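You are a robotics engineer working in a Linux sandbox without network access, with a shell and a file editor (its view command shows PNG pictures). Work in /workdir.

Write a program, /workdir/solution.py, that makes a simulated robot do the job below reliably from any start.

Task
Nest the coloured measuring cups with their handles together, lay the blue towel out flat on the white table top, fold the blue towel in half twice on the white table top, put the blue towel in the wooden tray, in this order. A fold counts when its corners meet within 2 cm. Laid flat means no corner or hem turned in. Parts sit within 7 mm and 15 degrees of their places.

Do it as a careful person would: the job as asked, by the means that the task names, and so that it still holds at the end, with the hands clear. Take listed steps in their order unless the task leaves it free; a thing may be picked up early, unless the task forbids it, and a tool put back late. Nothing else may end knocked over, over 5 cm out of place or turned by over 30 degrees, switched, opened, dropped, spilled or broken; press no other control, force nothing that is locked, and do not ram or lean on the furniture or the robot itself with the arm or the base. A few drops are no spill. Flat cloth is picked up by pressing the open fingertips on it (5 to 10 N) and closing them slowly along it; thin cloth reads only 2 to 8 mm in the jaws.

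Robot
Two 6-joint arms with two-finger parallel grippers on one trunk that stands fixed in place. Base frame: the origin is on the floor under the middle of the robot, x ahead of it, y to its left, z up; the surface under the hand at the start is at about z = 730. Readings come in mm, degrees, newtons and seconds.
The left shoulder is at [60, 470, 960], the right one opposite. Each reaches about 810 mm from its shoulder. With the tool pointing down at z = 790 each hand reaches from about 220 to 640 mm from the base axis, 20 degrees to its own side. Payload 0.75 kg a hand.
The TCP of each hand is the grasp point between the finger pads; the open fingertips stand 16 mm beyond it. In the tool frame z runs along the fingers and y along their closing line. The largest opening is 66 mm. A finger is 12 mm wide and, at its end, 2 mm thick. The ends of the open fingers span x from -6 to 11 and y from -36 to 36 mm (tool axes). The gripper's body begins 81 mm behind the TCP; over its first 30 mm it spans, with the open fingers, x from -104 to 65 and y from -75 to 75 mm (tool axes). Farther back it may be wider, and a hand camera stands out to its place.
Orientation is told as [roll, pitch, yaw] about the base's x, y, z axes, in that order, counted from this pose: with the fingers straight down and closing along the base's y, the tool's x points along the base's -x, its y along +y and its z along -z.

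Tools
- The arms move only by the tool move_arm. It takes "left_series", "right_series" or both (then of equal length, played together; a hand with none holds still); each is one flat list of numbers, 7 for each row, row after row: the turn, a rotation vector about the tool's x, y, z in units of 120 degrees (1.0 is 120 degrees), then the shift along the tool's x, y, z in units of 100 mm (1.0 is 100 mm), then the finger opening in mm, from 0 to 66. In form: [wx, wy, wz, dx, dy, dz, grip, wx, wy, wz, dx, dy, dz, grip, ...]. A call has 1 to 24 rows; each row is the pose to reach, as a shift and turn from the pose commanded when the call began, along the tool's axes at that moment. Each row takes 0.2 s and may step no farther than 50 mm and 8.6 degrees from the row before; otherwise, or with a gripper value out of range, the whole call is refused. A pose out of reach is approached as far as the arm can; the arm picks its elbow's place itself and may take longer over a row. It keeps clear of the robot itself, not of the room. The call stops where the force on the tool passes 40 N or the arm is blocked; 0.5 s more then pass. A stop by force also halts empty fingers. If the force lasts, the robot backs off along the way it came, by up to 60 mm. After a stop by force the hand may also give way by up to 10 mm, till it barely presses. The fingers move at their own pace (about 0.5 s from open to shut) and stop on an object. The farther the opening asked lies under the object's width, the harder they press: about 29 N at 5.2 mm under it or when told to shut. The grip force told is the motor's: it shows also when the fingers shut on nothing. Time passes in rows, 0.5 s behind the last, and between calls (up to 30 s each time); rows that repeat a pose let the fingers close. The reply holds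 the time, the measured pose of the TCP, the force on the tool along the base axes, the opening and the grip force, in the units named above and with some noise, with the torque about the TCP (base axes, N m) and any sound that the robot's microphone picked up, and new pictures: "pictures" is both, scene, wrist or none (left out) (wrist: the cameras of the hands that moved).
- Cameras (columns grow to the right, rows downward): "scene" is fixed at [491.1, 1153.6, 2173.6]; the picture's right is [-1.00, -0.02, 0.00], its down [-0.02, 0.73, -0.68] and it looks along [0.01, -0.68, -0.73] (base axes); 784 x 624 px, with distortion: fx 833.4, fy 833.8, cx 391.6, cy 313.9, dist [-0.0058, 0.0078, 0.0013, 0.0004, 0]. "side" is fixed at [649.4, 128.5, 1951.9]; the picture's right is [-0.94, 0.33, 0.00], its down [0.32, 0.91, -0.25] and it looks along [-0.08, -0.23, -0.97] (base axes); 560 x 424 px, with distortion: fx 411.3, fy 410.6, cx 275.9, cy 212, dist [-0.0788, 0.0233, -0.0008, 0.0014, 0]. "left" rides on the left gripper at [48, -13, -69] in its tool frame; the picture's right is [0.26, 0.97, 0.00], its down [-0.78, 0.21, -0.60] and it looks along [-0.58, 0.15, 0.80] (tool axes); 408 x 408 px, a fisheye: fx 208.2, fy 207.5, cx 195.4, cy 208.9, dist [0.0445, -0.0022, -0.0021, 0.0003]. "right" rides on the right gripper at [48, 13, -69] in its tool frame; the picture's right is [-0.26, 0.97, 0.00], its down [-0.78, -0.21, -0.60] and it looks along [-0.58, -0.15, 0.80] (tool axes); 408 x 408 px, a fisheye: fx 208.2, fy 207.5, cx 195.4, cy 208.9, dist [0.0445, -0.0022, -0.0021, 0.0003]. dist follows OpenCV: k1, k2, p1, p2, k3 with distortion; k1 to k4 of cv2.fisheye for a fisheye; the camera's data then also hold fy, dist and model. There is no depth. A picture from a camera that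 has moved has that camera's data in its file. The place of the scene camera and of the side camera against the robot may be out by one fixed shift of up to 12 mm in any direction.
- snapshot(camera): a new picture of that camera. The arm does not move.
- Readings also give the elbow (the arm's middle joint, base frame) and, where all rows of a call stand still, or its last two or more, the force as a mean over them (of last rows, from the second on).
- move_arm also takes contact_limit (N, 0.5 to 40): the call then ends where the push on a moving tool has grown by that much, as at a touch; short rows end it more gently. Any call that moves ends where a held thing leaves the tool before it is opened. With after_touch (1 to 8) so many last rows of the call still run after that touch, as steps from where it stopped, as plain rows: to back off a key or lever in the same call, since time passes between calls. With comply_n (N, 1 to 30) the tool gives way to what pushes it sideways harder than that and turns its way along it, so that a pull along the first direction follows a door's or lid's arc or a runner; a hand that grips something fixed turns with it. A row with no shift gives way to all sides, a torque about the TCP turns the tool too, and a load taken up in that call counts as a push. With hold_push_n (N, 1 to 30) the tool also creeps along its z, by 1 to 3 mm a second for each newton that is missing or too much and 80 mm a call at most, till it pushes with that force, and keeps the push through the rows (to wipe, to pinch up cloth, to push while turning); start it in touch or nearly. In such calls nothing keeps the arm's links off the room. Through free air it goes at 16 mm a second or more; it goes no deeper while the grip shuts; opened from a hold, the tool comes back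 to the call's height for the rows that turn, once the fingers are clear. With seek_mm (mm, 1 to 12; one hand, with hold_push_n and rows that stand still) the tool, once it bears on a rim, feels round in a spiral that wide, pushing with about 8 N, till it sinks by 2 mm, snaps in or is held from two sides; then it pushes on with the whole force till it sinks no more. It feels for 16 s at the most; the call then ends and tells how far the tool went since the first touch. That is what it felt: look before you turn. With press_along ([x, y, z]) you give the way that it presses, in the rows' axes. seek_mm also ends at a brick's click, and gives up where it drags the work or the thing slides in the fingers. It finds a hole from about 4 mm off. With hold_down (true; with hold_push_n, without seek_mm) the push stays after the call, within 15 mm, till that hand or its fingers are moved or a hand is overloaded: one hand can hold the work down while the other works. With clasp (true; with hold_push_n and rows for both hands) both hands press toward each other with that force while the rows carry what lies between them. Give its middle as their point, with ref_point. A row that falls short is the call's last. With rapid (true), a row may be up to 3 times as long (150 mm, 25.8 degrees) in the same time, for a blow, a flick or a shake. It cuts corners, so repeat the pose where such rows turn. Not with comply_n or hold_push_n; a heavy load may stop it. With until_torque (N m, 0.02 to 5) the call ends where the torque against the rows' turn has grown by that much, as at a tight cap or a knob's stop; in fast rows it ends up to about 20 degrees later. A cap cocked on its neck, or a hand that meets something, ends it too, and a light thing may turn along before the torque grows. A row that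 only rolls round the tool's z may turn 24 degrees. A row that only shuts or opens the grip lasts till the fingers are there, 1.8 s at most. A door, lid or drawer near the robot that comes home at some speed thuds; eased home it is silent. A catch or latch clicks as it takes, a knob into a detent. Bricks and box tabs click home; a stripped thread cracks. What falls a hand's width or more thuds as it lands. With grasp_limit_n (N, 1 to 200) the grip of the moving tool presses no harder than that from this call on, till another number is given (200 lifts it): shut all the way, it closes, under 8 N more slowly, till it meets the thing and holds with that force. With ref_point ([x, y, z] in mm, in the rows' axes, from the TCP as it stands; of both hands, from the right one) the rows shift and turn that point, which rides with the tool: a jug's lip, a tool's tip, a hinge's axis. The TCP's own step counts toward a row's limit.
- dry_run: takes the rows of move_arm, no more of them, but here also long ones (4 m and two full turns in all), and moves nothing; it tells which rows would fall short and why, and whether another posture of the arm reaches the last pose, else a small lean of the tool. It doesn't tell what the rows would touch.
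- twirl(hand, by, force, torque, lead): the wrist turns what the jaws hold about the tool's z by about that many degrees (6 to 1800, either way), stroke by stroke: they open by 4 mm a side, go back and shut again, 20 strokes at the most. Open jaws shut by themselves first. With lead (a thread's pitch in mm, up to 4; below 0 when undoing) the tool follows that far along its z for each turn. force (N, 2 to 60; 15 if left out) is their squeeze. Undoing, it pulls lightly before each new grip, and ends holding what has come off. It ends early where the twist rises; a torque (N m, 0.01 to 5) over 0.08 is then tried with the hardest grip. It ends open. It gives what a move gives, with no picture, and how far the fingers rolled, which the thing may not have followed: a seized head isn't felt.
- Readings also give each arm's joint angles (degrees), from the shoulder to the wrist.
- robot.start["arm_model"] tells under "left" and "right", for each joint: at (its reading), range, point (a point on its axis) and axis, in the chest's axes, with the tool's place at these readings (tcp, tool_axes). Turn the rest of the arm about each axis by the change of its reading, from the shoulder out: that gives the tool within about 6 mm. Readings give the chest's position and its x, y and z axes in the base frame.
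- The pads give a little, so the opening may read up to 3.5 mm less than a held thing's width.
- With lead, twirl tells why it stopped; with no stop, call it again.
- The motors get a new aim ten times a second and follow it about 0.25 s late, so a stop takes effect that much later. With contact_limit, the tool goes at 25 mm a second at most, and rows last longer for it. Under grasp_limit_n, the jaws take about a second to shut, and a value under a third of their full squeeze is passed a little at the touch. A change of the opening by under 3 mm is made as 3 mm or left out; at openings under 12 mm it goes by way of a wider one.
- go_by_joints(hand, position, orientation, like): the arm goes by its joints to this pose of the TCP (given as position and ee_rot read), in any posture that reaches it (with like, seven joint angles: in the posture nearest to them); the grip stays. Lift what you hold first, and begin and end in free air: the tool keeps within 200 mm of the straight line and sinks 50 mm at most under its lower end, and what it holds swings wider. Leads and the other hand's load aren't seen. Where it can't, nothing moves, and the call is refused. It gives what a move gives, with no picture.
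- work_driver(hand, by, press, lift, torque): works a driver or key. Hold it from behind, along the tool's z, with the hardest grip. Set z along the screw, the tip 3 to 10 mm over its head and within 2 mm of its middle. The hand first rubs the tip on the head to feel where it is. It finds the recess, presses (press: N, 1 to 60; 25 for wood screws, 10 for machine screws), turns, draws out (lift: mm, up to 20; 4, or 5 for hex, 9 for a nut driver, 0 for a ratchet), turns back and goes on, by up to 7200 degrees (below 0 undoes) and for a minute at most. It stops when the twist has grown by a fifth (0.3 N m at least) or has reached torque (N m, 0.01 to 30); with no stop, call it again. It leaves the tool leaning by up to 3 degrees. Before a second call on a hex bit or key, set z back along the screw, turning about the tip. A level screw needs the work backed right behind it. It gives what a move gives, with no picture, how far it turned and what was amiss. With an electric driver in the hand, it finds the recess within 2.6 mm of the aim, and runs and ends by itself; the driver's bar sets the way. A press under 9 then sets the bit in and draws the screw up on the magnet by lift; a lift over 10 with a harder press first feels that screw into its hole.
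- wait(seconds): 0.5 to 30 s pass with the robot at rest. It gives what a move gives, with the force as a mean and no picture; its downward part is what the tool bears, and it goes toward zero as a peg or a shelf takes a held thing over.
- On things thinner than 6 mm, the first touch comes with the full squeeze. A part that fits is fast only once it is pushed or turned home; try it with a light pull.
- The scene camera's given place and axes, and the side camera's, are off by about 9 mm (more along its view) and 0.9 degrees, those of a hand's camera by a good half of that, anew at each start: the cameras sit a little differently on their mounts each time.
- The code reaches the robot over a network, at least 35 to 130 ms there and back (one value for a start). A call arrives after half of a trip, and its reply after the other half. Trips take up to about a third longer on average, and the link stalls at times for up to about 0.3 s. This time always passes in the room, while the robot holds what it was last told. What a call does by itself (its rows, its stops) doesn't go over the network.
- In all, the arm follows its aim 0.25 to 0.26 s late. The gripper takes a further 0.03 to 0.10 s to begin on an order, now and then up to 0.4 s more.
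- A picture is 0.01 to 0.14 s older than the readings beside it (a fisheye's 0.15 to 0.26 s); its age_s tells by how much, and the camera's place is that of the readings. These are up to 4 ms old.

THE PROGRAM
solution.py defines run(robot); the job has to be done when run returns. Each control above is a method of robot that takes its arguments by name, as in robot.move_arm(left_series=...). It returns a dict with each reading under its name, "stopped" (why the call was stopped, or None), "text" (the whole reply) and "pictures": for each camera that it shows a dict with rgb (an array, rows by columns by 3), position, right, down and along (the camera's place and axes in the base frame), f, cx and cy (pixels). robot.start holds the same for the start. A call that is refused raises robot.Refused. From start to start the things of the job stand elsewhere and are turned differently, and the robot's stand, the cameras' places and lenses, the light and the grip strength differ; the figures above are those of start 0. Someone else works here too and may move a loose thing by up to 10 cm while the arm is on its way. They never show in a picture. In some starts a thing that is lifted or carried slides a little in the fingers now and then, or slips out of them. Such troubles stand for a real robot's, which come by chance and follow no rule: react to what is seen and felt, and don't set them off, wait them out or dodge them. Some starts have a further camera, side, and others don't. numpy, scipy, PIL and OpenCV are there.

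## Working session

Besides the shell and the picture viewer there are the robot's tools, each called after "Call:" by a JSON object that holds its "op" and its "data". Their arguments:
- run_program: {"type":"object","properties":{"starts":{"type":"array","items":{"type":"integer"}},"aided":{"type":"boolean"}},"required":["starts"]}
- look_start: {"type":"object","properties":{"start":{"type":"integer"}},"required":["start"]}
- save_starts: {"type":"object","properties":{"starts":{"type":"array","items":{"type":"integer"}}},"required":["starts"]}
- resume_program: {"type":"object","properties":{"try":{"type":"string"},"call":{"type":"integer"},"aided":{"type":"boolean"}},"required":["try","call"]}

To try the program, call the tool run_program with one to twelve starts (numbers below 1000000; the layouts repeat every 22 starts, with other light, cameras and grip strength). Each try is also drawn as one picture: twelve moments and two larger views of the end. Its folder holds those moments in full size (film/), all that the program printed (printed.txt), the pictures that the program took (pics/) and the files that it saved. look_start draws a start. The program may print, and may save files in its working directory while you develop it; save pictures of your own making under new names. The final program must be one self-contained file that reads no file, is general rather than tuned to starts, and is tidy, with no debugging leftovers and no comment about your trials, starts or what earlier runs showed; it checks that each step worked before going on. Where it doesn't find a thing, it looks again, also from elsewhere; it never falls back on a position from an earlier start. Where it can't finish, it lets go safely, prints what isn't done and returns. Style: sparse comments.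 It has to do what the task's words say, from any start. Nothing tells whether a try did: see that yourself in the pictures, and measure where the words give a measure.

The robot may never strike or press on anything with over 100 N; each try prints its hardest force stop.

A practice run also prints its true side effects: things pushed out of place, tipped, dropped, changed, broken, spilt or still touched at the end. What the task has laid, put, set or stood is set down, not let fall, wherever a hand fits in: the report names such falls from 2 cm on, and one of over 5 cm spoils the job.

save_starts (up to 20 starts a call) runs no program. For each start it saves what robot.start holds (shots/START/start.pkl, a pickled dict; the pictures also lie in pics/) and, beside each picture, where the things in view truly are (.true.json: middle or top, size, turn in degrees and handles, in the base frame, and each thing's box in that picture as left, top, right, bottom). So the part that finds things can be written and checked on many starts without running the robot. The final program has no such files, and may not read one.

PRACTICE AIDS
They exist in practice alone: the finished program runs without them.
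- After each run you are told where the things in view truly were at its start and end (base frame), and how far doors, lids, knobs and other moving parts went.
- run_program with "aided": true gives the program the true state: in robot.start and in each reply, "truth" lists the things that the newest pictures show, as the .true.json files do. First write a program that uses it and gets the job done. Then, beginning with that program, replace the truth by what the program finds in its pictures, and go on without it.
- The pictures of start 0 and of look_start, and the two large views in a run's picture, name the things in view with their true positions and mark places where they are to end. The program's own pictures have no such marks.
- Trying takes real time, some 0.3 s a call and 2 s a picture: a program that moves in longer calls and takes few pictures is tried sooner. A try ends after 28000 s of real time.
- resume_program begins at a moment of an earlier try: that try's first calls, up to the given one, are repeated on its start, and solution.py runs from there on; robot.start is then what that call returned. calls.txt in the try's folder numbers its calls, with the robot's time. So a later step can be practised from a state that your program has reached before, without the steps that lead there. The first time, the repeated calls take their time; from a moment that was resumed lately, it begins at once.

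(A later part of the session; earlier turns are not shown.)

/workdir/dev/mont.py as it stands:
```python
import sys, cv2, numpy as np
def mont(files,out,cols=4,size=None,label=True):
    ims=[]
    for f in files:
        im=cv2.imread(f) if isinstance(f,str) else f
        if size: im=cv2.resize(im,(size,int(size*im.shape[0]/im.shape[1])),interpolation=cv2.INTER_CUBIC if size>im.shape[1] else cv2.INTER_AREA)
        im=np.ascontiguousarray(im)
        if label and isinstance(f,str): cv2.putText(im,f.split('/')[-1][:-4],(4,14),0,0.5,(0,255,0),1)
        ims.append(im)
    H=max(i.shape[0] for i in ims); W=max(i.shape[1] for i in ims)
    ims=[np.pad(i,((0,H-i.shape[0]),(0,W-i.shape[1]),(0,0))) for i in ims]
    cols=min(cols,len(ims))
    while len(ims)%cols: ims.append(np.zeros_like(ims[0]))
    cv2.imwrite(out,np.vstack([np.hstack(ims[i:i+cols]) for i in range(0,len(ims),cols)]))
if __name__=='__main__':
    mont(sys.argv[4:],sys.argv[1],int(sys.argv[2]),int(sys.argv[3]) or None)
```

```bash
cd /workdir && cat src/p3_sight.py
```

```text
# ---------------------------------------------------------------- seeing the cups

# name, radius, height, hue range, least saturation; largest first
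CUP_KINDS = [("red", 59.85, 46.6, -12, 9, 0.40), ("orange", 44.9, 45.9, 10, 31, 0.62),
             ("yellow", 41.2, 45.4, 35, 60, 0.40), ("green", 35.1, 44.6, 95, 160, 0.25),
             ("teal", 30.5, 44.0, 165, 201, 0.30), ("pink", 26.05, 42.9, 305, 347, 0.22),
             ("purple", 19.45, 42.4, 235, 290, 0.28)]
HANDLE = 50.0
WALL = 2.0
CELL = 2.0
GRID = np.stack(np.meshgrid(np.arange(100, 920, CELL), np.arange(-420, 440, CELL), [TABLE]), -1)[:, :, 0]


def peak(scores, near=None, within=None):
    if near is not None:
        scores = np.where(norm((GRID - near)[..., :2]) < within, scores, -1)
    best = np.unravel_index(scores.argmax(), scores.shape)
    return GRID[best], float(scores[best])


def balance(view):
    """Adds the picture's colours relative to the white table top."""
    height, width = view.rgb.shape[:2]
    uv = np.stack(np.meshgrid(np.arange(4, width, 4), np.arange(4, height, 4)), -1).reshape(-1, 2)
    x, y, _ = view.on_plane(uv, TABLE).T
    colours = view.rgb[uv[:, 1], uv[:, 0]].astype(float)
    bright = colours.max(1)
    pale = (colours.min(1) > 0.55 * bright) & (bright < 250) & (colours[:, 2] < 1.15 * colours[:, 0])
    on_table = pale & (x > 270) & (x < 800) & (y > -400) & (y < 240)
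    pick = on_table if on_table.sum() > 60 else pale
    pick &= bright > 0.6 * np.percentile(bright[pick], 80)
    view.white = np.median(colours[pick], 0).astype(np.float32)
    view.image = cv2.GaussianBlur(view.rgb.astype(np.float32), (0, 0), 0.6) / view.white
    view.hue, view.saturation, view.value = cv2.split(cv2.cvtColor(view.image, cv2.COLOR_RGB2HSV))
    view.dark = (view.value < 0.36) & (view.saturation * view.value < 0.09)
    return view


class Cup:
    """One measuring cup; its frame sits in the middle of its foot, with x along the handle."""

    def __init__(self, name, radius, height, hue_from, hue_to, saturation):
        self.name, self.radius, self.height = name, radius, height
        self.colour = hue_from, hue_to, saturation
        self.pose = None
        self.nested = False
        self.foot = TABLE

    def mask(self, view, vivid=False):
        """Pixels of the cup's colour; vivid leaves out what could be wood or floor tiles."""
        low, high, saturation = self.colour
        mask = ((view.hue - low) % 360 < high - low) & (view.saturation > min(saturation, 0.33)) & ~view.dark
        if vivid and saturation > 0.5:
            mask &= (view.saturation > saturation) & (view.value > 0.5)
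        return np.float32(mask)

    def scores(self, view):
        """For each place on GRID, how well the cup's colour fills a disc of its size at rim and foot level."""
        mask = np.float32(binary_fill_holes(self.mask(view, vivid=True)))
        hull = sample(mask, view.project(GRID + UP * (self.foot - TABLE + self.height)))
        if not self.nested:
            hull *= sample(mask, view.project(GRID))
        span = CELL * np.arange(-(self.radius + 12) // CELL, (self.radius + 12) // CELL + 2)
        r = np.hypot(*np.meshgrid(span, span))
        disc, ring = r < self.radius - 1, (r > self.radius + 3) & (r < self.radius + 12)
        return cv2.filter2D(hull, -1, np.float32(disc / disc.sum() - ring / ring.sum()), borderType=cv2.BORDER_CONSTANT)

    def handle_yaw(self, view, place):
        """The bearing of the handle, and how clearly it shows."""
        yaws = np.arange(0, 360, 2)
        along = np.array([heading(a) for a in yaws])[:, None, None]
        across = np.cross(UP, along)
        reach = np.arange(self.radius + 8, self.radius + HANDLE - 3, 3)[None, :, None, None]
        mask = self.mask(view)

        def cover(offsets):
            points = place + UP * self.height + along * reach + across * np.array(offsets)[:, None]
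            return sample(mask, view.project(points.reshape(len(yaws), -1, 3))).mean(1)

        score = cover([-6, -3, 0, 3, 6]) - cover([-18, -14, 14, 18])
        score = (score + np.roll(score, 1) + np.roll(score, -1)) / 3
        return float(yaws[score.argmax()]), float(score.max())

    def outline(self, eye):
        """Points of the silhouette as seen from eye, their tangents and their outward directions."""
        radius, height = self.radius, self.height
        radial = np.array([heading(a) for a in np.arange(3, 360, 6)])
        near = radial @ eye > radius
        if self.nested:
            radial, near = radial[~near], near[~near]
        points = [np.where(near[:, None], radial * (radius - 0.3) + UP * 0.3, radial * radius + UP * height)]
        tangents = [np.cross(UP, radial)]
        outward = [radial + np.where(near[:, None], -UP, UP) * 0.7]
        if not self.nested and norm(eye[:2]) > radius + 3:
            for side in (-1, 1):
                r = heading(bearing(eye) + side * math.degrees(math.acos(radius / norm(eye[:2]))))
                points.append(r * radius + UP * np.linspace(5, height - 5, 7)[:, None])
                tangents.append(np.tile(UP, (7, 1)))
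                outward.append(np.tile(r, (7, 1)))
        x = np.linspace(4, HANDLE - 9, 8)
        half = 7.1 + 3.9 * x / HANDLE
        rim = np.vstack([np.c_[x, half], np.c_[x, -half], np.c_[[HANDLE] * 3, [-3, 0, 3]]])
        rim = np.c_[rim + [radius, 0], np.full(len(rim), height)]
        out = np.array([[0, 1, 0]] * 8 + [[0, -1, 0]] * 8 + [[1, 0, 0]] * 3, float)
        rim[:, 2] -= 2.5 * (((eye - rim) * out).sum(1) > 0)
        return np.vstack(points + [rim]), np.vstack(tangents + [np.cross(UP, out)]), np.vstack(outward + [out])

    def edges(self, view, seen, reach):
        """Silhouette points, with the pixels and normals of the colour edges found within reach of them.

        seen is the cup's pose in the camera's frame.
        """
        points, tangents, outward = self.outline(inv(seen)[:3, 3])
        uv = view.pixels(carry(seen, points))
        along = view.pixels(carry(seen, points + tangents / 2)) - uv
        normals = unit(along[:, ::-1] * [1, -1])
        normals *= np.sign((normals * (view.pixels(carry(seen, points + outward / 2)) - uv)).sum(1))[:, None]
        offsets = np.arange(-reach - 3, reach + 3.01, 0.5)
        cut = sample(self.mask(view), uv[:, None] + normals[:, None] * offsets[:, None])
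        steps = np.lib.stride_tricks.sliding_window_view(cut, 13, 1) @ (np.r_[np.ones(6), 0, -np.ones(6)] / 6)
        best = (steps - 0.3 * np.abs(offsets[6:-6]) / reach).argmax(1)
        found, offset = steps[np.arange(len(uv)), best] > 0.55, offsets[6:-6][best]
        for _ in range(2):
            line = uv[:, None] + normals[:, None] * (offset[:, None] + np.arange(-3, 3.01, 0.25))[..., None]
            colours = sample(view.image, line)
            colours -= 0.75 * colours.mean(2, keepdims=True)
            inside, outside = colours[:, :3].mean(1, keepdims=True), colours[:, -3:].mean(1, keepdims=True)
            share = ((colours - outside) * (inside - outside)).sum(2) / (((inside - outside) ** 2).sum(2) + 1e-9)
            offset = offset + (share.clip(0, 1).mean(1) - 0.5) * 6.25
        found &= sample(np.float32(~view.dark), line[:, -4:]).min(1) > 0.5
        return points[found], (uv + normals * offset[:, None])[found], normals[found]

    def fit(self, view, guess, spread, reaches=(10, 5, 2.5, 2.5)):
        """Refines a pose; spread is the doubt about its six freedoms. Also tells how many edge points agree."""
        base, x = inv(view.pose) @ guess, np.zeros(6)
        for reach in reaches:
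            edges = self.edges(view, base @ nudge(x), reach)
            if len(edges[0]) < 12:
                return guess, 0
            x = robust_fit(lambda x: misfit(view, base @ nudge(x), edges) + view.arm.blur, x, spread, max(0.5, reach / 4))
        return guess @ nudge(x), int((np.abs(misfit(view, base @ nudge(x), edges)) < 1.2).sum())

    def footprint(self, T=None):
        """Points that cover the cup as seen from above, with the radius around each."""
        along = np.r_[0, self.radius + np.array([12, 26, 40])]
        return carry(self.pose if T is None else T, np.c_[along, 0 * along, 0 * along]), np.array([self.radius, 11, 12, 12])

    def locate(self, view, anywhere=False):
        """Updates the cup's pose from a picture; tells whether it was there to be seen."""
        scores = self.scores(view)
        place, score = peak(scores) if anywhere else peak(scores, self.pose[:3, 3], 130)
        if score < 0.45:
            return False
        place = at(place, self.foot)
        yaw, clear = self.handle_yaw(view, place)
        if clear < 0.45:
            if self.pose is None or norm((place - self.pose[:3, 3])[:2]) > 8:
                return False
            yaw = yaw_of(self.pose)
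        T, agree = self.fit(view, standing(*place[:2], yaw, self.foot), [20, 20, 1, 0.15, 0.15, 5])
        if agree >= (20 if self.nested else 35):
            self.pose = T
        return self.pose is T


def misfit(view, seen, edges):
    points, pixels, normals = edges
    return ((view.pixels(carry(seen, points)) - pixels) * normals).sum(1)


def robust_fit(residuals, x, spread, noise, rounds=4, mean=0.0):
    """Gauss-Newton fit that discounts outliers, with a Gaussian prior of the given spread about mean."""
    prior = 1 / np.asarray(spread, float) ** 2
    for _ in range(rounds):
        r = residuals(x)
        J = np.stack([(residuals(x + 0.01 * step) - r) / 0.01 for step in np.eye(len(x))], 1)
        weights = 1 / (noise**2 + r**2)
        x = x - np.linalg.solve(J.T @ (J * weights[:, None]) + np.diag(prior), J.T @ (weights * r) + prior * (x - mean))
    return x


def standing(x, y, yaw, foot=TABLE):
    return pose((x, y, foot), turn(UP * yaw))


def yaw_of(T):
    return bearing(T[:3, 0])


def blue_of(view):
    return (view.hue > 200) & (view.hue < 235) & (view.saturation > 0.25) & ~view.dark


def bare_table(views):
    """The cells of GRID that most views show as bare white top."""
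    bare = seen = 0
    for view in views:
        uv = view.project(GRID)
        cloth = cv2.dilate(sample(np.uint8(blue_of(view)), uv), np.ones((13, 13)))
        bare = bare + sample(np.float32((view.saturation < 0.2) & ~view.dark), uv) * (cloth == 0)
        seen = seen + sample(np.float32(~view.dark), uv)
    return cv2.medianBlur(np.uint8(bare > 0.45 * seen + 0.3), 5)


def on_grid(image, points):
    cells = (np.asarray(points).reshape(1, -1, 3)[..., :2] - GRID[0, 0, :2]) / CELL
    return np.concatenate([sample(image, part)[0] for part in np.array_split(cells, 1 + cells.shape[1] // 30000, 1)])


# ---------------------------------------------------------------- calibration

ERROR_SPREAD = np.array([1.2, 0.5, 0.6, 3.5, 3.5, 3.5, 0.6, 0.6, 0.6, 0.4, 0.4, 0.4, 5, 5, 4, 0.4, 0.4, 0.01])
TIP_CORNERS = np.array([[8.5, -33.4, 13.8], [8.5, 33.4, 13.8]])


def seat_camera(arm, views):
    """Places the hand's camera by the open fingertips, which stay put while the background changes."""
    grey = np.percentile([view.image.max(2) for view in views], 80, axis=0).astype(np.float32)
    offsets = np.stack(np.meshgrid(np.arange(-36, 36, 0.25), np.arange(-36, 36, 0.25)), -1)

    def expected(x):
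        return views[0].pixels(carry(inv(arm.mount), TIP_CORNERS) - x)

    corners = []
    for uv, other in zip(expected(0), expected(0)[::-1]):
        patch = sample(grey, uv + offsets)
        finger = np.uint8(patch < np.mean(np.percentile(patch, [4, 60])))
        _, labels, stats, _ = cv2.connectedComponentsWithStats(finger)
        points = offsets[labels == 1 + stats[1:, cv2.CC_STAT_AREA].argmax()]
        outward = points @ unit([0.35 * np.sign(other[0] - uv[0]), -1])
        corners.append(uv + points[outward > outward.max() - 0.3].mean(0))
    x = robust_fit(lambda x: (expected(x) - corners).ravel(), np.zeros(3), [99] * 3, 5)
    if np.abs(expected(x) - corners).max() < 3 and norm(x) < 25:
        arm.mount = arm.mount @ pose(x)


def calibrate(rig, cups, views):
    """Finds the cups, and with them the errors of both arms. Returns the typical misfit in pixels."""
    own = [rig.arms.index(view.arm) for view in views]
    n = 2 * len(ERROR_SPREAD)

    def cameras(x):
        return [view.arm.camera(view.q, x[:n].reshape(2, -1)[k]) for view, k in zip(views, own)]

    def adopt(x):
        for arm, errors in zip(rig.arms, x[:n].reshape(2, -1)):
            arm.errors = errors.copy()
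        for view, camera in zip(views, cameras(x)):
            view.pose = camera

    # First from the cups' colour blobs.
    x = np.concatenate([arm.errors for arm in rig.arms])
    adopt(x)
    for noise, scatter in ((8.0, 70), (3.0, 25)):
        known, places, spots = [], [], []
        for cup in cups:
            maps = [cup.scores(view) for view in views]
            votes = sum(cv2.dilate((m - 0.4).clip(0), np.ones((scatter // 2,) * 2)) for m in maps)
            middle = peak(cv2.blur(votes, (9, 9)))[0]
            peaks = [peak(m, middle, 1.3 * scatter) for m in maps]
            found = [(k, place + UP * cup.height / 2) for k, (place, score) in enumerate(peaks) if score > 0.55]
            if len(found) >= 2:
                spots += [(k, len(known), views[k].project(place)) for k, place in found]
                places.append(np.median([place for _, place in found], 0))
                known.append(cup)
        if len(known) < 4:
            raise Trouble("too few cups in view to calibrate the arms")

        def blobs(x):
            eyes = [inv(camera) for camera in cameras(x)]
            middles = np.c_[x[n:].reshape(-1, 2), np.array(places)[:, 2]]
            return np.concatenate([views[k].pixels(carry(eyes[k], middles[i])) - uv for k, i, uv in spots])

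        x = np.r_[x[:n], np.array(places)[:, :2].ravel()]
        spread = np.r_[ERROR_SPREAD, ERROR_SPREAD, np.full(2 * len(known), 1e5)]
        x = robust_fit(blobs, robust_fit(blobs, x, spread, 2 * noise), spread, noise / 2)
        adopt(x)

    # Then from their outlines, allowing for each camera's blur and a little play in each view.
    places = x[n:].reshape(-1, 2)
    yaws = [max((cup.handle_yaw(view, at(xy, TABLE)) for view in views), key=lambda found: found[1])[0]
            for cup, xy in zip(known, places)]
    m = n + 3 * len(known)
    x = np.r_[x[:n], np.c_[places, yaws].ravel(), np.zeros(2 + 6 * len(views))]
    play = np.tile([0.5, 0.5, 0.5, 0.12, 0.12, 0.12], len(views))
    spread = np.r_[ERROR_SPREAD, ERROR_SPREAD, np.full(m - n, 1e5), 1, 1, play]

    def sights(x):
        poses = [standing(*place) for place in x[n:m].reshape(-1, 3)]
        eyes = [inv(camera @ nudge(play)) for camera, play in zip(cameras(x), x[m + 2:].reshape(-1, 6))]
        return [(view, cup, eye @ T, x[m + k]) for view, eye, k in zip(views, eyes, own) for cup, T in zip(known, poses)]

    for reach in (7, 3.5, 2.5):
        edges = [cup.edges(view, seen, reach) for view, cup, seen, _ in sights(x)]

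        def outlines(x):
            return np.concatenate([misfit(view, seen, found) + blur for (view, _, seen, blur), found in zip(sights(x), edges)])

        x = robust_fit(outlines, x, spread / 2, reach / 3, rounds=2)
    adopt(x)
    for arm, blur in zip(rig.arms, x[m:]):
        arm.blur = blur
    for cup, place in zip(known, x[n:m].reshape(-1, 3)):
        cup.pose = standing(*place)
    return float(np.median(np.abs(outlines(x))))
```

```bash
cd /workdir && cat src/p4_cups.py dev/devlib.py dev/e2.py
```

```text
# ---------------------------------------------------------------- nesting the cups

PARK = {"left": ((300, 330, 1000), -30), "right": ((300, -330, 1000), 30)}
SURVEY = {"left": [((270, 290, 900), -35, 8), ((400, 260, 930), -60, 0), ((520, 240, 930), -140, -8),
                   ((420, 130, 960), 0, -12), ((460, 80, 905), 70, 0), ((340, 40, 920), 15, 18)],
          "right": [((270, -250, 930), 55, 15), ((450, -100, 925), 125, 0), ((470, 20, 935), 60, 25),
                    ((380, -40, 960), 50, -5), ((280, 10, 905), 0, 0), ((370, -10, 905), 150, 10)]}
BITE = 10.0
PAD = 2.5
AJAR = 22.0
FLOOR = 4.0


def reach_for(arm, target):
    return arm.solve(target, arm.seed(target))


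def go(rig, arm, target):
    q = arm.solve(target)
    if q is None or np.abs(q - arm.goal).max() > 60:
        q = reach_for(arm, target)
    if q is None:
        raise Trouble(f"the {arm.name} hand cannot reach {target[:3, 3].round()}")
    rig.travel({arm: q})


def park(rig, *arms):
    rig.travel({arm: reach_for(arm, hand_pose(*PARK[arm.name])) for arm in arms})


def strain(arm, T):
    """Distance from the shoulder to the wrist."""
    return norm(T[..., :3, 3] - 200 * T[..., :3, 2] - arm.shoulder)


class Pinch:
    """A way to hold a cup by its wall: where on the rim, with the cup on which side, and how much the hand leans."""

    def __init__(self, cup, azimuth, side, lean):
        self.lean = lean
        self.handle_hidden = abs(side * (azimuth - 180) + 70)
        wall = heading(azimuth) * (cup.radius - WALL / 2) + UP * (cup.height - BITE)
        self.hand = hand_pose(wall, azimuth + 90 * side, lean) @ pose((-PAD, 0, -TIP))
        self.outer_finger = heading(azimuth) * (cup.radius + 10)
        back, inward = -heading(azimuth + 90 * side), -heading(azimuth)
        self.peek = back * 5 + inward * cup.radius / 2 + UP * 100
        self.aside = back * 15 + inward * (cup.radius + 42) + UP * 80

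    def over(self, T):
        return T @ shifted(self.hand, self.peek)

    def beside(self, T):
        return T @ shifted(self.hand, self.aside)


class Nesting:
    def __init__(self, rig):
        self.rig = rig
        self.cups = [Cup(*kind) for kind in CUP_KINDS]
        self.bare = self.site = None
        self.pinches = {}
        for cup in self.cups:
            pinches = [Pinch(cup, azimuth, side, lean) for azimuth in range(60, 301, 15) for side in (-1, 1)
                       for lean in (0, 12, -12, 22, 30, 37, 43)]
            still = np.eye(4)
            self.pinches[cup] = pinches, np.array([[p.over(still), p.hand, p.beside(still), p.hand] for p in pinches])

    def survey(self):
        rig, views = self.rig, []
        for arm in rig.arms:
            rig.jump(arm, reach_for(arm, hand_pose(*PARK[arm.name])))
        for arm in rig.arms[::-1]:
            for place in SURVEY[arm.name]:
                go(rig, arm, hand_pose(*place))
                views.append(balance(rig.look(arm)))
            park(rig, arm)
            seat_camera(arm, views[-len(SURVEY[arm.name]):])
        calibrate(rig, self.cups, views)
        self.bare = bare_table(views)
        for cup in self.cups:
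            if cup.pose is not None:
                self.stamp(self.bare, cup, 1, 14)

    @staticmethod
    def stamp(image, cup, value, margin=0):
        for point, radius in zip(*cup.footprint()):
            cell = ((point - GRID[0, 0])[:2] / CELL).round().astype(int)
            cv2.circle(image, tuple(cell.tolist()), round((radius + margin) / CELL), value, -1)

    def room_around(self, points, without):
        """Distance of the points from all cups but the given ones, and from the place kept for the nest."""
        taken = [cup.footprint() for cup in self.cups if cup not in without and cup.pose is not None]
        if self.site is not None and self.cups[0] not in without:
            taken.append(self.cups[0].footprint(self.site))
        centres, radii = map(np.concatenate, zip(*taken))
        return (norm((np.asarray(points)[..., None, :] - centres)[..., :2]) - radii).min(-1)

    def plan(self, arm, cup, source, target, nesting):
        """The easiest pinch with which the arm can take the cup from source to target, and its cost."""
        pinches, stations = self.pinches[cup]
        stations = np.concatenate([source @ stations[:, :2], target @ stations[:, 2:]], 1)
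        strains = strain(arm, stations).max(1)
        fingers = np.array([pinch.outer_finger for pinch in pinches])
        room = self.room_around(carry(source, fingers), [cup])
        if not nesting:
            room = np.minimum(room, self.room_around(carry(target, fingers), [cup]))
        costs = np.array([(abs(pinch.lean) + 0.07 * pinch.handle_hidden) * (1 if nesting else 0.3) for pinch in pinches])
        costs += 0.2 * (strains - 555).clip(0) + (25 - room).clip(0) + 0.002 * strains
        for k in [k for k in costs.argsort() if strains[k] < 587 and room[k] > 10][:25]:
            qs = [reach_for(arm, T) for T in stations[k]]
            if all(q is not None and arm.room(q) > 2 and q[4] > 12 for q in qs):
                return costs[k], arm, pinches[k]
        return math.inf, arm, None

    def best_plan(self, cup, source, target, nesting):
        return min((self.plan(arm, cup, source, target, nesting) for arm in self.rig.arms), key=lambda plan: plan[0])

    def seat(self, cup):
        """Where the cup belongs in the next larger one."""
        outer = self.cups[self.cups.index(cup) - 1]
        twist = wrap(yaw_of(self.cups[0].pose) - yaw_of(outer.pose))
        return outer.pose @ pose(UP * FLOOR, turn(UP * twist))

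    def way_station(self, cup, goal, nesting):
        """A free place for the cup from which it is easy to take on to goal, and the cost of going by it."""
        free = cv2.distanceTransform(self.bare, cv2.DIST_L2, 5) * CELL
        spots = GRID[::7, ::7][free[::7, ::7] > cup.radius + 10]
        spots = spots[self.room_around(spots, [cup]) > cup.radius + 12]
        reaches = np.array([norm((spots - arm.shoulder)[:, :2]) for arm in self.rig.arms])
        far = norm((cup.pose[:3, 3] - self.rig.left.shoulder)[:2]) > 700
        order = reaches[0].clip(500) + far * reaches[1].clip(620) + 0.05 * norm(spots - cup.pose[:3, 3])
        best = math.inf, None
        for count, spot in enumerate(spots[order.argsort()[:60]]):
            for yaw in range(0, 360, 45):
                T = standing(*spot[:2], yaw)
                points, radii = cup.footprint(T)
                if (self.room_around(points, [cup]) - radii).min() > 12 and on_grid(free, points).min() > 6:
                    cost = self.best_plan(cup, cup.pose, T, False)[0]
                    if cost < best[0]:
                        cost += self.best_plan(cup, T, goal, nesting)[0]
                        best = (cost, T) if cost < best[0] else best
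            if best[0] < 12 + count:
                break
        return best

    def choose_site(self):
        """A place for the nest by the table's left edge, out of the towel's way. Returns the cups standing there."""
        red, left = self.cups[0], self.rig.left
        free = cv2.distanceTransform(self.bare, cv2.DIST_L2, 5) * CELL
        spots = GRID[::5, ::5][free[::5, ::5] > red.radius + 12]
        spots = spots[np.abs(norm((spots - left.shoulder)[:, :2]) - 400) < 125]
        options = []
        for spot in spots[spots[:, 1] > spots[:, 1].max() - 70]:
            for yaw in range(0, 181, 30):
                points, radii = red.footprint(standing(*spot[:2], yaw))
                others = [cup for cup in self.cups[1:] if cup.pose is not None]
                blocking = [cup for cup in others if (norm((points[:, None] - cup.footprint()[0])[..., :2])
                                                      - radii[:, None] - cup.footprint()[1]).min() < 12]
                options.append((45 * len(blocking) - spot[1], standing(*spot[:2], yaw), blocking))
        for _, site, blocking in sorted(options, key=lambda option: option[0]):
            parked = [(cup, cup.pose) for cup in blocking]
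            for cup in blocking:
                cup.pose = None
            cost = self.plan(left, red, red.pose, site, False)[0]
            for cup, T in parked:
                cup.pose = T
            if cost < math.inf:
                self.site = site
                return blocking
        return []

    def see(self, arm):
        return balance(self.rig.look(arm))

    def pick(self, arm, cup, pinch):
        """Takes the cup by its wall and lifts it."""
        rig = self.rig
        arm.grip = AJAR
        grasp = cup.pose @ pinch.hand
        rig.move(arm, shifted(grasp, UP * 45), shifted(grasp, UP * 25))
        rig.lower(arm, grasp, [14, -0.5], step=7)
        rig.fingers([arm], 0, 3)
        rig.move(arm, shifted(grasp, UP * 15), shifted(grasp, UP * 75), step=20)

    def in_hand(self, arm, cup, view, held):
        T, agree = cup.fit(view, arm.tool() @ held, [2, 2, 2, 2, 2, 4], (16, 8, 4, 2.5, 2.5))
        d = inv(arm.tool()) @ T
        print('  held', agree, d[:3, 3] - held[:3, 3], turn_of(d[:3, :3] @ held[:3, :3].T), arm.width)
        if agree < 12:
            raise Trouble(f"the {cup.name} cup is not in the hand")
        return inv(arm.tool()) @ T

    def put(self, arm, cup, pinch, target=None):
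        """Sets the held cup down at target, or into the next larger cup."""
        rig, nest = self.rig, target is None
        outer = self.cups[self.cups.index(cup) - 1]
        go(rig, arm, pinch.beside(self.seat(cup) if nest else target))
        view = self.see(arm)
        held = self.in_hand(arm, cup, view, inv(pinch.hand))
        if nest:
            before = outer.pose
            ok = self.cups[0].locate(view), outer.locate(view)
            print('  outer', ok, outer.pose[:3, 3] - before[:3, 3], round(yaw_of(outer.pose)))
            target = self.seat(cup)
        hand = target @ inv(held)
        if nest:
            rim = outer.height - FLOOR
            rig.move(arm, shifted(hand, UP * (rim + 30)), shifted(hand, UP * (rim + 18)), step=20)
            rig.lower(arm, hand, [rim + 8, rim + 5, rim + 2, rim - 10])
            print('  in', arm.tool()[:3, 3] - hand[:3, 3] - UP * (rim - 10), arm.force)
            rig.move(arm, shifted(arm.wanted(), UP * (BITE - 2 - rim + 10)), step=6)
            print('  down', arm.tool()[:3, 3] - hand[:3, 3] - UP * (BITE - 2), arm.force)
        else:
            rig.move(arm, shifted(hand, UP * 70), shifted(hand, UP * 20), step=20)
            rig.lower(arm, hand, [8, 0.5])
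        rig.fingers([arm], 14)
        cup.pose, cup.nested, cup.foot = target, nest, outer.foot + FLOOR if nest else TABLE
        rig.move(arm, shifted(arm.wanted(), UP * 25), step=10)
        arm.grip = OPEN
        rig.move(arm, pinch.over(target))
        ok = cup.locate(self.see(arm))
        print('  placed', ok, cup.pose[:3, 3] - target[:3, 3], round(wrap(yaw_of(cup.pose) - yaw_of(target)), 1))

    def transfer(self, cup, target=None):
        goal = self.seat(cup) if target is None else target
        _, arm, pinch = self.best_plan(cup, cup.pose, goal, target is None)
        others = [other for other in self.rig.arms if other is not arm]
        if gap(others[0].wanted(), hand_pose(*PARK[others[0].name]))[0] > 5:
            park(self.rig, *others)
        arm.grip = OPEN
        go(self.rig, arm, pinch.over(cup.pose))
        before = cup.pose
        ok = cup.locate(self.see(arm))
        print(cup.name, arm.name, pinch.lean, pinch.handle_hidden, ok, cup.pose[:3, 3] - before[:3, 3], 'to', goal[:2, 3])
        self.pick(arm, cup, pinch)
        self.put(arm, cup, pinch, target)

    def nest(self):
        red = self.cups[0]
        for cup in self.choose_site():
            self.transfer(cup, self.way_station(cup, self.site, True)[1])
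        self.transfer(red, self.site)
        self.site = None
        for cup in self.cups[1:]:
            direct = self.best_plan(cup, cup.pose, self.seat(cup), True)[0]
            if direct > 18:
                cost, station = self.way_station(cup, self.seat(cup), True)
                if cost < direct + 3:
                    self.transfer(cup, station)
            self.transfer(cup)


import pickle, time
np.set_printoptions(precision=1, suppress=True, linewidth=200)
class Rec:
    def __init__(s, robot):
        s.robot=robot; s.start=robot.start; s.Refused=robot.Refused; s.log=[('start',{},robot.start)]; s.last=robot.start; s.t=robot.start.get('t',0)
    def __getattr__(s,name):
        f=getattr(s.robot,name)
        def g(**kw):
            r=f(**kw); s.log.append((name,kw,r)); s.last=r; s.t=r.get('t',s.t); return r
        return g
    def save(s): pickle.dump(s.log,open('log.pkl','wb'))
def towel_truth(rec,cam='side'):
    r=rec.snapshot(camera=cam)
    for o in r.get('truth',[]) if isinstance(r.get('truth'),list) else r.get('truth',{}).get('things',[]):
        if 'towel' in o['name']: return o
def things(r):
    t=r.get('truth',[]); return t['things'] if isinstance(t,dict) else t
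def true_cups(truth):
    out={}
    D=[120,90,82,70,61,52,39]
    for o in truth:
        if 'measure' in o['name']:
            i=int(np.argmin([abs(o['size'][1]-d) for d in D])); a=math.radians(o['yaw'])
            out[i]=np.array([o['centre'][0]-25*math.cos(a),o['centre'][1]-25*math.sin(a),o['yaw'],*o['foot_top_z'],o['tilt']])
    return out
def keep(obj,name='state.pkl'):
    rig=obj.rig; rb=rig.robot; rig.robot=None
    d=dict(arms=[a.__dict__ for a in rig.arms],cups=[{k:v for k,v in c.__dict__.items() if k not in('pinches','stations')} for c in obj.cups],bare=obj.bare)
    pickle.dump(d,open(name,'wb')); rig.robot=rb

def run(robot):
    rec=Rec(robot)
    try:
        rig=Rig(rec); N=Nesting(rig); N.survey(); keep(N,'survey.pkl'); print('calls',len(rec.log)-1)
        N.nest(); park(rig,*rig.arms); keep(N)
        for i,c in sorted(true_cups(things(rec.snapshot(camera='side'))).items()): print(i,c)
    finally: rec.save()
```

Call:
{"op": "run_program", "data": {"starts": [1,0], "aided": true}}

```text
start 1: the program ran to its end; ended at 338 s after 241 calls; force stops 0; side effects: none; picture: runs/010_start1/film.png
truly, at the start (base frame, mm): plastic measure middle [562.0, 172.0, 753.0], turned 1.0 degrees; plastic measure middle [588.0, -56.0, 753.0], turned -36.0 degrees; plastic measure middle [315.0, 281.0, 753.0], turned -166.0 degrees; plastic measure middle [297.0, 159.0, 752.0], turned -167.0 degrees; plastic measure middle [556.0, 286.0, 752.0], turned 0.0 degrees; plastic measure middle [425.0, 26.0, 752.0], turned -162.0 degrees; plastic measure middle [309.0, -50.0, 751.0], turned -97.0 degrees; blue towel middle [446.0, -221.0, 761.0], its own corners [[499.0, -212.0, 731.0], [408.0, -329.0, 731.0], [486.0, -277.0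, 738.0], [429.0, -83.0, 731.0]], 19% lying open; white table top top [545.0, -140.0, 730.0], turned 90.0 degrees; wooden tray top [493.0, -441.0, 736.0], turned -82.0 degrees
truly, at the end (base frame, mm): plastic measure middle [485.0, 290.0, 753.0], turned 2.0 degrees; plastic measure middle [481.0, 295.0, 757.0], turned 1.0 degrees; plastic measure middle [480.0, 297.0, 761.0], turned 1.0 degrees; plastic measure middle [480.0, 294.0, 764.0], turned 0.0 degrees; plastic measure middle [481.0, 295.0, 768.0], turned 3.0 degrees; plastic measure middle [481.0, 293.0, 771.0], turned 2.0 degrees; plastic measure middle [482.0, 290.0, 775.0], turned 2.0 degrees; blue towel middle [446.0, -221.0, 761.0], its own corners [[499.0, -212.0, 731.0], [408.0, -329.0, 731.0], [486.0, -277.0, 738.0], [429.0, -83.0, 731.0]], 19% lying open; white table top top [545.0, -140.0, 730.0], turned 90.0 degrees; wooden tray top [493.0, -441.0, 736.0], turned -82.0 degrees; wooden tray middle [493.0, -441.0, 745.0], turned -82.0 degrees
calls 40
teal left 0 175 True [-1.2 -0.1  0.7] to [436. 182.]
  held 26 [ 0.1 -1.1  2.5] [ 2.4 -2.5 -0.9] 2.2
  placed True [ 0.1 -1.3 -1. ] 6.2
red left 0 10 True [0.2 0.9 1.3] to [460. 290.]
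  held 27 [ 1.6 -0.8 -2.9] [ 0.4  0.  -0.2] 1.6
  placed True [0.2 0.7 2.2] 2.4
orange right 30 70 True [-1.5 -0.8  1.5] to [310.  56.]
  held 57 [ 3.4  1.1 -0.9] [ 0.3 -0.1  1.7] 2.2
  placed False [0. 0. 0.] 0.0
orange left 0 5 True [1.3 3.1 2.6] to [460.2 290.7]
  held 50 [ 1.7 -0.8 -2.1] [ 0.3 -0.1 -5.1] 1.6
  outer (True, True) [-0.6 -1.6 -0.2] 3
  in [ 0.9 -0.3  0.7] [ 0.9 -1.3  2.2]
  down [0.9 1.1 0.7] [ 0.8 -0.2  0.8]
  placed False [0. 0. 0.] 0.0
yellow left 0 20 True [-0.4 -0.5  2.1] to [459.6 289.1]
  held 50 [2.2 1.9 1.2] [-1.1  0.4  2.9] 2.2
  outer (False, False) [0. 0. 0.] 3
  in [-0.7  0.3  1.1] [ 0.8 -0.5  1.8]
  down [-1.1  0.7  2. ] [ 1.2 -1.1  2.2]
  placed True [-1.7  1.2  0.4] 0.1
green left 0 5 True [ 0.7 -0.2 -0.4] to [457.9 290.3]
  held 36 [ 1.  -0.2 -2.9] [-0.1 -0.3  0.2] 2.2
  outer (False, True) [-1.4 -0.1 -2.5] 4
  in [-0.7 -0.6  1. ] [ 0.8 -0.3  1.8]
  down [-0.9 -0.6  0.9] [ 1.1 -1.   2.4]
  placed True [-1.6  6.3  3.1] -2.9
teal left 0 5 True [-0.8  1.5  1.9] to [454.9 296.5]
  held 39 [-0.4 -0.5  1.2] [ 0.3 -2.7 -2.6] 2.2
  outer (False, True) [ 0.3 -0.5 -0.2] 0
  in [0.  0.6 0.4] [ 1.5 -0.2  2.6]
  down [0.9 1.  1.3] [ 1.3 -0.7  2.8]
  placed True [1.3 1.5 1.2] 0.7
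pink left 0 20 True [-0.9  0.8  1.8] to [456.5 297.4]
  held 37 [ 1.   0.8 -1.6] [ 0.6 -0.5  0.4] 2.2
  outer (False, True) [-0.9 -2.  -2.3] 5
  in [ 0.  -0.7  0.6] [0.7 0.1 2.8]
  down [-1.  -1.   0.2] [ 0.3 -0.6  2.6]
  placed True [ 0.7 -1.4  1.4] -1.5
purple left 0 25 True [-0.1  0.4  0.6] to [456.4 294. ]
  held 31 [ 0.1 -0.6 -0.1] [ 1.8 -1.2  8.6] 2.8
  outer (False, True) [-0.  -1.1 -0.6] 2
  in [-0.3 -0.7 -0.2] [1.3 0.  2.2]
  down [-0.1 -1.5 -0.1] [ 0.5 -0.4  2.5]
  placed True [ 0.6 -3.5  0.5] -0.5
0 [460.  289.1   2.  730.  777.    0. ]
1 [456.  294.6   1.  734.  780.    0. ]
2 [455.  296.6   1.  738.  783.    0. ]
3 [455. 294.   0. 742. 787.   0.]
4 [456.  293.7   3.  746.  790.    0. ]
5 [456.  292.1   2.  750.  793.    0. ]
6 [457.  289.1   2.  754.  796.    0. ]

start 0: the program ran to its end; ended at 322 s after 235 calls; force stops 0; side effects: none; picture: runs/010_start0/film.png
truly, at the start (base frame, mm): plastic measure middle [636.0, 111.0, 753.0], turned 6.0 degrees; plastic measure middle [681.0, -105.0, 753.0], turned 37.0 degrees; plastic measure middle [308.0, 231.0, 753.0], turned -155.0 degrees; plastic measure middle [350.0, 98.0, 752.0], turned 174.0 degrees; plastic measure middle [545.0, 270.0, 752.0], turned 146.0 degrees; plastic measure middle [519.0, -9.0, 752.0], turned -3.0 degrees; plastic measure middle [337.0, -41.0, 751.0], turned 172.0 degrees; blue towel middle [505.0, -223.0, 758.0], its own corners [[544.0, -225.0, 731.0], [477.0, -349.0, 731.0], [553.0, -265.0, 731.0], [487.0, -93.0, 731.0]], 18% lying open; white table top top [595.0, -190.0, 730.0], turned 90.0 degrees; wooden tray top [555.0, -499.0, 736.0], turned -93.0 degrees
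truly, at the end (base frame, mm): plastic measure middle [452.0, 262.0, 753.0], turned 81.0 degrees; plastic measure middle [448.0, 263.0, 757.0], turned 85.0 degrees; plastic measure middle [450.0, 265.0, 761.0], turned 82.0 degrees; plastic measure middle [452.0, 267.0, 764.0], turned 79.0 degrees; plastic measure middle [452.0, 270.0, 768.0], turned 79.0 degrees; plastic measure middle [453.0, 270.0, 771.0], turned 79.0 degrees; plastic measure middle [451.0, 272.0, 775.0], turned 81.0 degrees; blue towel middle [505.0, -223.0, 758.0], its own corners [[544.0, -225.0, 731.0], [477.0, -349.0, 731.0], [553.0, -265.0, 731.0], [487.0, -93.0, 731.0]], 18% lying open; white table top top [595.0, -190.0, 730.0], turned 90.0 degrees; wooden tray top [555.0, -499.0, 736.0], turned -93.0 degrees; wooden tray middle [555.0, -499.0, 745.0], turned -93.0 degrees
calls 40
red left 30 100 True [-1.8  1.4 -1.1] to [440. 240.]
  held 20 [ 3.9 -1.1 -1.9] [ -4.8  -0.2 -10.6] 1.6
  placed True [ 1.5 -1.4  1. ] -9.0
orange right 43 145 False [0. 0. 0.] to [478.  98.]
  held 60 [ 2.8  0.5 -5.1] [ 2.7 -0.1  3. ] 2.6
  placed True [1.7 0.7 1. ] -0.2
orange left 0 5 True [2.6 2.7 1.1] to [441.5 238.5]
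  held 38 [ 1.8 -0.1 -0.4] [-2.2 -0.4 -1.8] 1.6
  outer (True, True) [1.5 1.1 1. ] 81
  in [-0.9 -0.4  0.9] [ 0.7 -1.1  2.4]
  down [-1.2 -0.1  0.4] [1.1 0.3 2. ]
  placed True [-1.4 -0.4  1.2] 4.6
yellow left 0 5 True [ 0.3 -1.1  1.9] to [441.7 239.2]
  held 43 [1.9 0.1 1.5] [-1.2 -0.2 -2.3] 1.8
  outer (False, True) [ 0.2 -0.4 -0.8] 85
  in [ 0.2 -0.1  0.4] [ 0.5 -0.7  2. ]
  down [-0.2  0.1  0.5] [ 0.8 -1.   2.2]
  placed True [ 0.6 -0.   1.8] 2.7
green left 0 5 True [-0.1  0.9  0.6] to [442.4 238.8]
  held 42 [ 0.4  1.9 -0.8] [-0.9 -1.8 -3.4] 2.1
  outer (False, True) [ 1.8 -0.4 -2.5] 84
  in [ 0.   0.7 -0.3] [ 1.1 -2.   2.4]
  down [-0.2  1.4  0.1] [1.7 0.  1.6]
  placed True [0.4 4.1 2.8] -0.2
teal left 0 5 True [-1.8  0.1  0.3] to [444.6 242.5]
  held 26 [-0.6  0.3  0.5] [ 0.6 -0.5  4.5] 2.1
  outer (False, True) [-0.9 -0.7 -1.8] 80
  in [ 1.3 -1.3  0.9] [ 0.7 -0.1  3. ]
  down [ 0.9 -1.2  1. ] [ 1.5 -0.7  2. ]
  placed True [0.6 2.7 0.9] 1.8
pink right 22 100 True [-0.7 -0.1  0.1] to [366.  84.]
  held 40 [ 2.1 -0.9  1.9] [4.6 1.3 2.5] 2.6
  placed True [0.  0.7 1.1] 6.1
pink left 0 5 True [ 1.7  1.2 -0.3] to [444.2 244.5]
  held 21 [-1.9  0.6  1.5] [3.1 0.4 1.6] 2.3
  outer (False, True) [-0.6  0.  -0.3] 82
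  in [-0.5  0.2  1.2] [ 1.5 -0.2  3.3]
  down [-0.4  0.   1.6] [ 0.8 -1.2  2.7]
  placed True [-0.8  3.6 -1. ] -1.2
purple left 12 10 True [ 0.3  1.8 -0.4] to [442.8 248.1]
  held 45 [ 3.   1.9 -2.6] [-0.8  0.2 -1.5] 2.9
  outer (False, True) [0.5 0.4 0.1] 80
  in [-0.4  1.  -0.5] [ 1.1 -1.7  3.4]
  down [-0.5  0.5 -0.3] [ 1.3 -1.   1.5]
  placed True [ 0.5  0.2 -0. ] -0.6
0 [448.1 237.3  81.  730.  777.    0. ]
1 [445.8 238.1  85.  734.  780.    0. ]
2 [446.5 240.2  82.  738.  783.    0. ]
3 [447.2 242.5  79.  742.  787.    0. ]
4 [447.2 245.5  79.  746.  790.    0. ]
5 [448.2 245.5  79.  750.  793.    0. ]
6 [447.1 247.3  81.  754.  796.    0. ]
```

View /workdir/runs/010_start0/film.png

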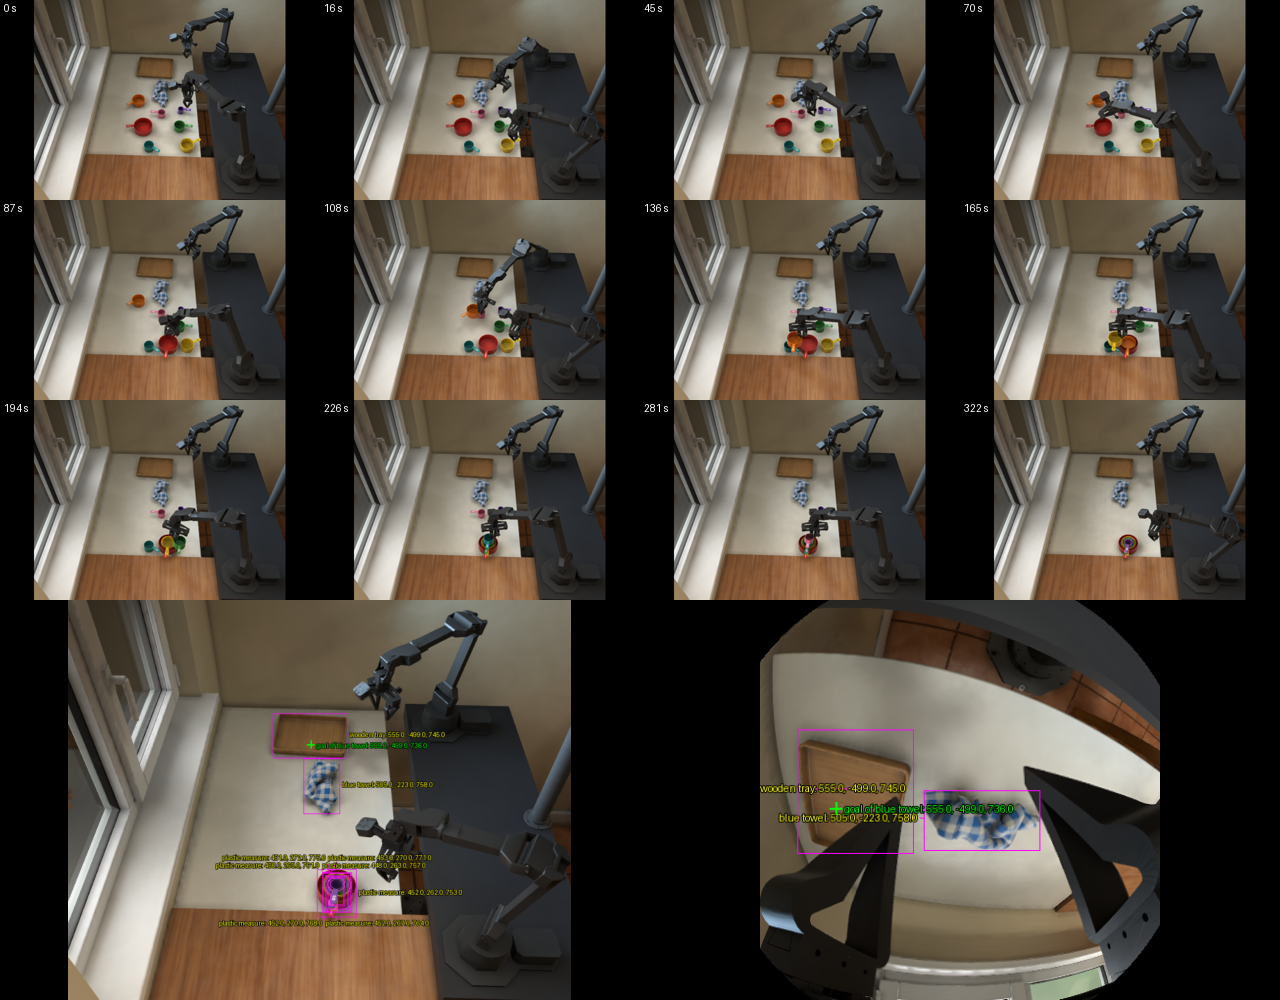

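```bash
cd /workdir && rm -f tmp/cal.pkl tmp/cal2.pkl && tail -3 runs/010_start0/calls.txt && ls runs/010_start0 && cat tmp/snaps.py && python3 - <<'E'
import json
for s in (0,1,2):
    import glob
    for f in glob.glob(f'shots/{s}/pics/*scene.true.json'):
        d=json.load(open(f)); d=d['things'] if isinstance(d,dict) else d
        for o in d:
            if 'towel' in o['name'] or 'tray' in o['name']: print(o)
E
```

```text
233 318.1 s snapshot
234 321.8 s move_arm
235 321.9 s snapshot
calls.txt
film
film.png
log.pkl
pics
printed.txt
solution.py
state.pkl
survey.pkl
import sys,pickle; sys.path.insert(0,'dev')
import numpy as np, cv2
from mont import mont
d=sys.argv[1]; a,b=int(sys.argv[2]),int(sys.argv[3]); cols=int(sys.argv[4]) if len(sys.argv)>4 else 5; size=int(sys.argv[5]) if len(sys.argv)>5 else 330
L=pickle.load(open(f'{d}/log.pkl','rb')); ims=[]
S=[(j,k['camera'],r) for j,(n,k,r) in enumerate(L) if n=='snapshot']
for i,(j,c,r) in list(enumerate(S))[a:b]:
    im=np.ascontiguousarray(r['pictures'][c]['rgb'][...,::-1]); cv2.putText(im,f'{i} c{j}',(4,18),0,0.6,(0,255,0),2); ims.append(im)
print(len(S)); mont(ims,'tmp/m.png',cols,size)
{'name': 'blue towel', 'centre': [505.0, -223.0, 758.0], 'corners': [[477.0, -349.0, 731.0], [528.0, -333.0, 731.0], [562.0, -145.0, 766.0], [470.0, -89.0, 731.0]], 'top_z': 810.0, 'own_corners': [[544.0, -225.0, 731.0], [477.0, -349.0, 731.0], [553.0, -265.0, 731.0], [487.0, -93.0, 731.0]], 'lies_open': 0.18, 'box': [367, 247, 422, 333]}
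{'name': 'wooden tray', 'top': [555.0, -499.0, 736.0], 'size': [213.0, 273.0], 'yaw': -93.0}
{'name': 'blue towel', 'centre': [446.0, -221.0, 761.0], 'corners': [[408.0, -329.0, 731.0], [477.0, -317.0, 731.0], [454.0, -79.0, 746.0], [412.0, -81.0, 731.0]], 'top_z': 809.0, 'own_corners': [[499.0, -212.0, 731.0], [408.0, -329.0, 731.0], [486.0, -277.0, 738.0], [429.0, -83.0, 731.0]], 'lies_open': 0.19, 'box': [347, 229, 427, 346]}
{'name': 'wooden tray', 'top': [493.0, -441.0, 736.0], 'size': [213.0, 273.0], 'yaw': -82.0}
{'name': 'blue towel', 'centre': [430.0, -224.0, 759.0], 'corners': [[394.0, -338.0, 731.0], [463.0, -327.0, 731.0], [435.0, -84.0, 731.0], [402.0, -86.0, 744.0]], 'top_z': 821.0, 'own_corners': [[491.0, -216.0, 733.0], [394.0, -338.0, 731.0], [469.0, -304.0, 767.0], [406.0, -92.0, 731.0]], 'lies_open': 0.19, 'box': [358, 236, 431, 335]}
{'name': 'wooden tray', 'top': [526.0, -454.0, 736.0], 'size': [213.0, 273.0], 'yaw': -91.0}
```

```bash
cd /workdir && python3 tmp/snaps.py 010_start0 0 6 3 560 && echo ok
```

```text
Traceback (most recent call last):
  File "/workdir/tmp/snaps.py", line 5, in <module>
    L=pickle.load(open(f'{d}/log.pkl','rb')); ims=[]
                  ~~~~^^^^^^^^^^^^^^^^^^^^^
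FileNotFoundError: [Errno 2] No such file or directory: '010_start0/log.pkl'
```

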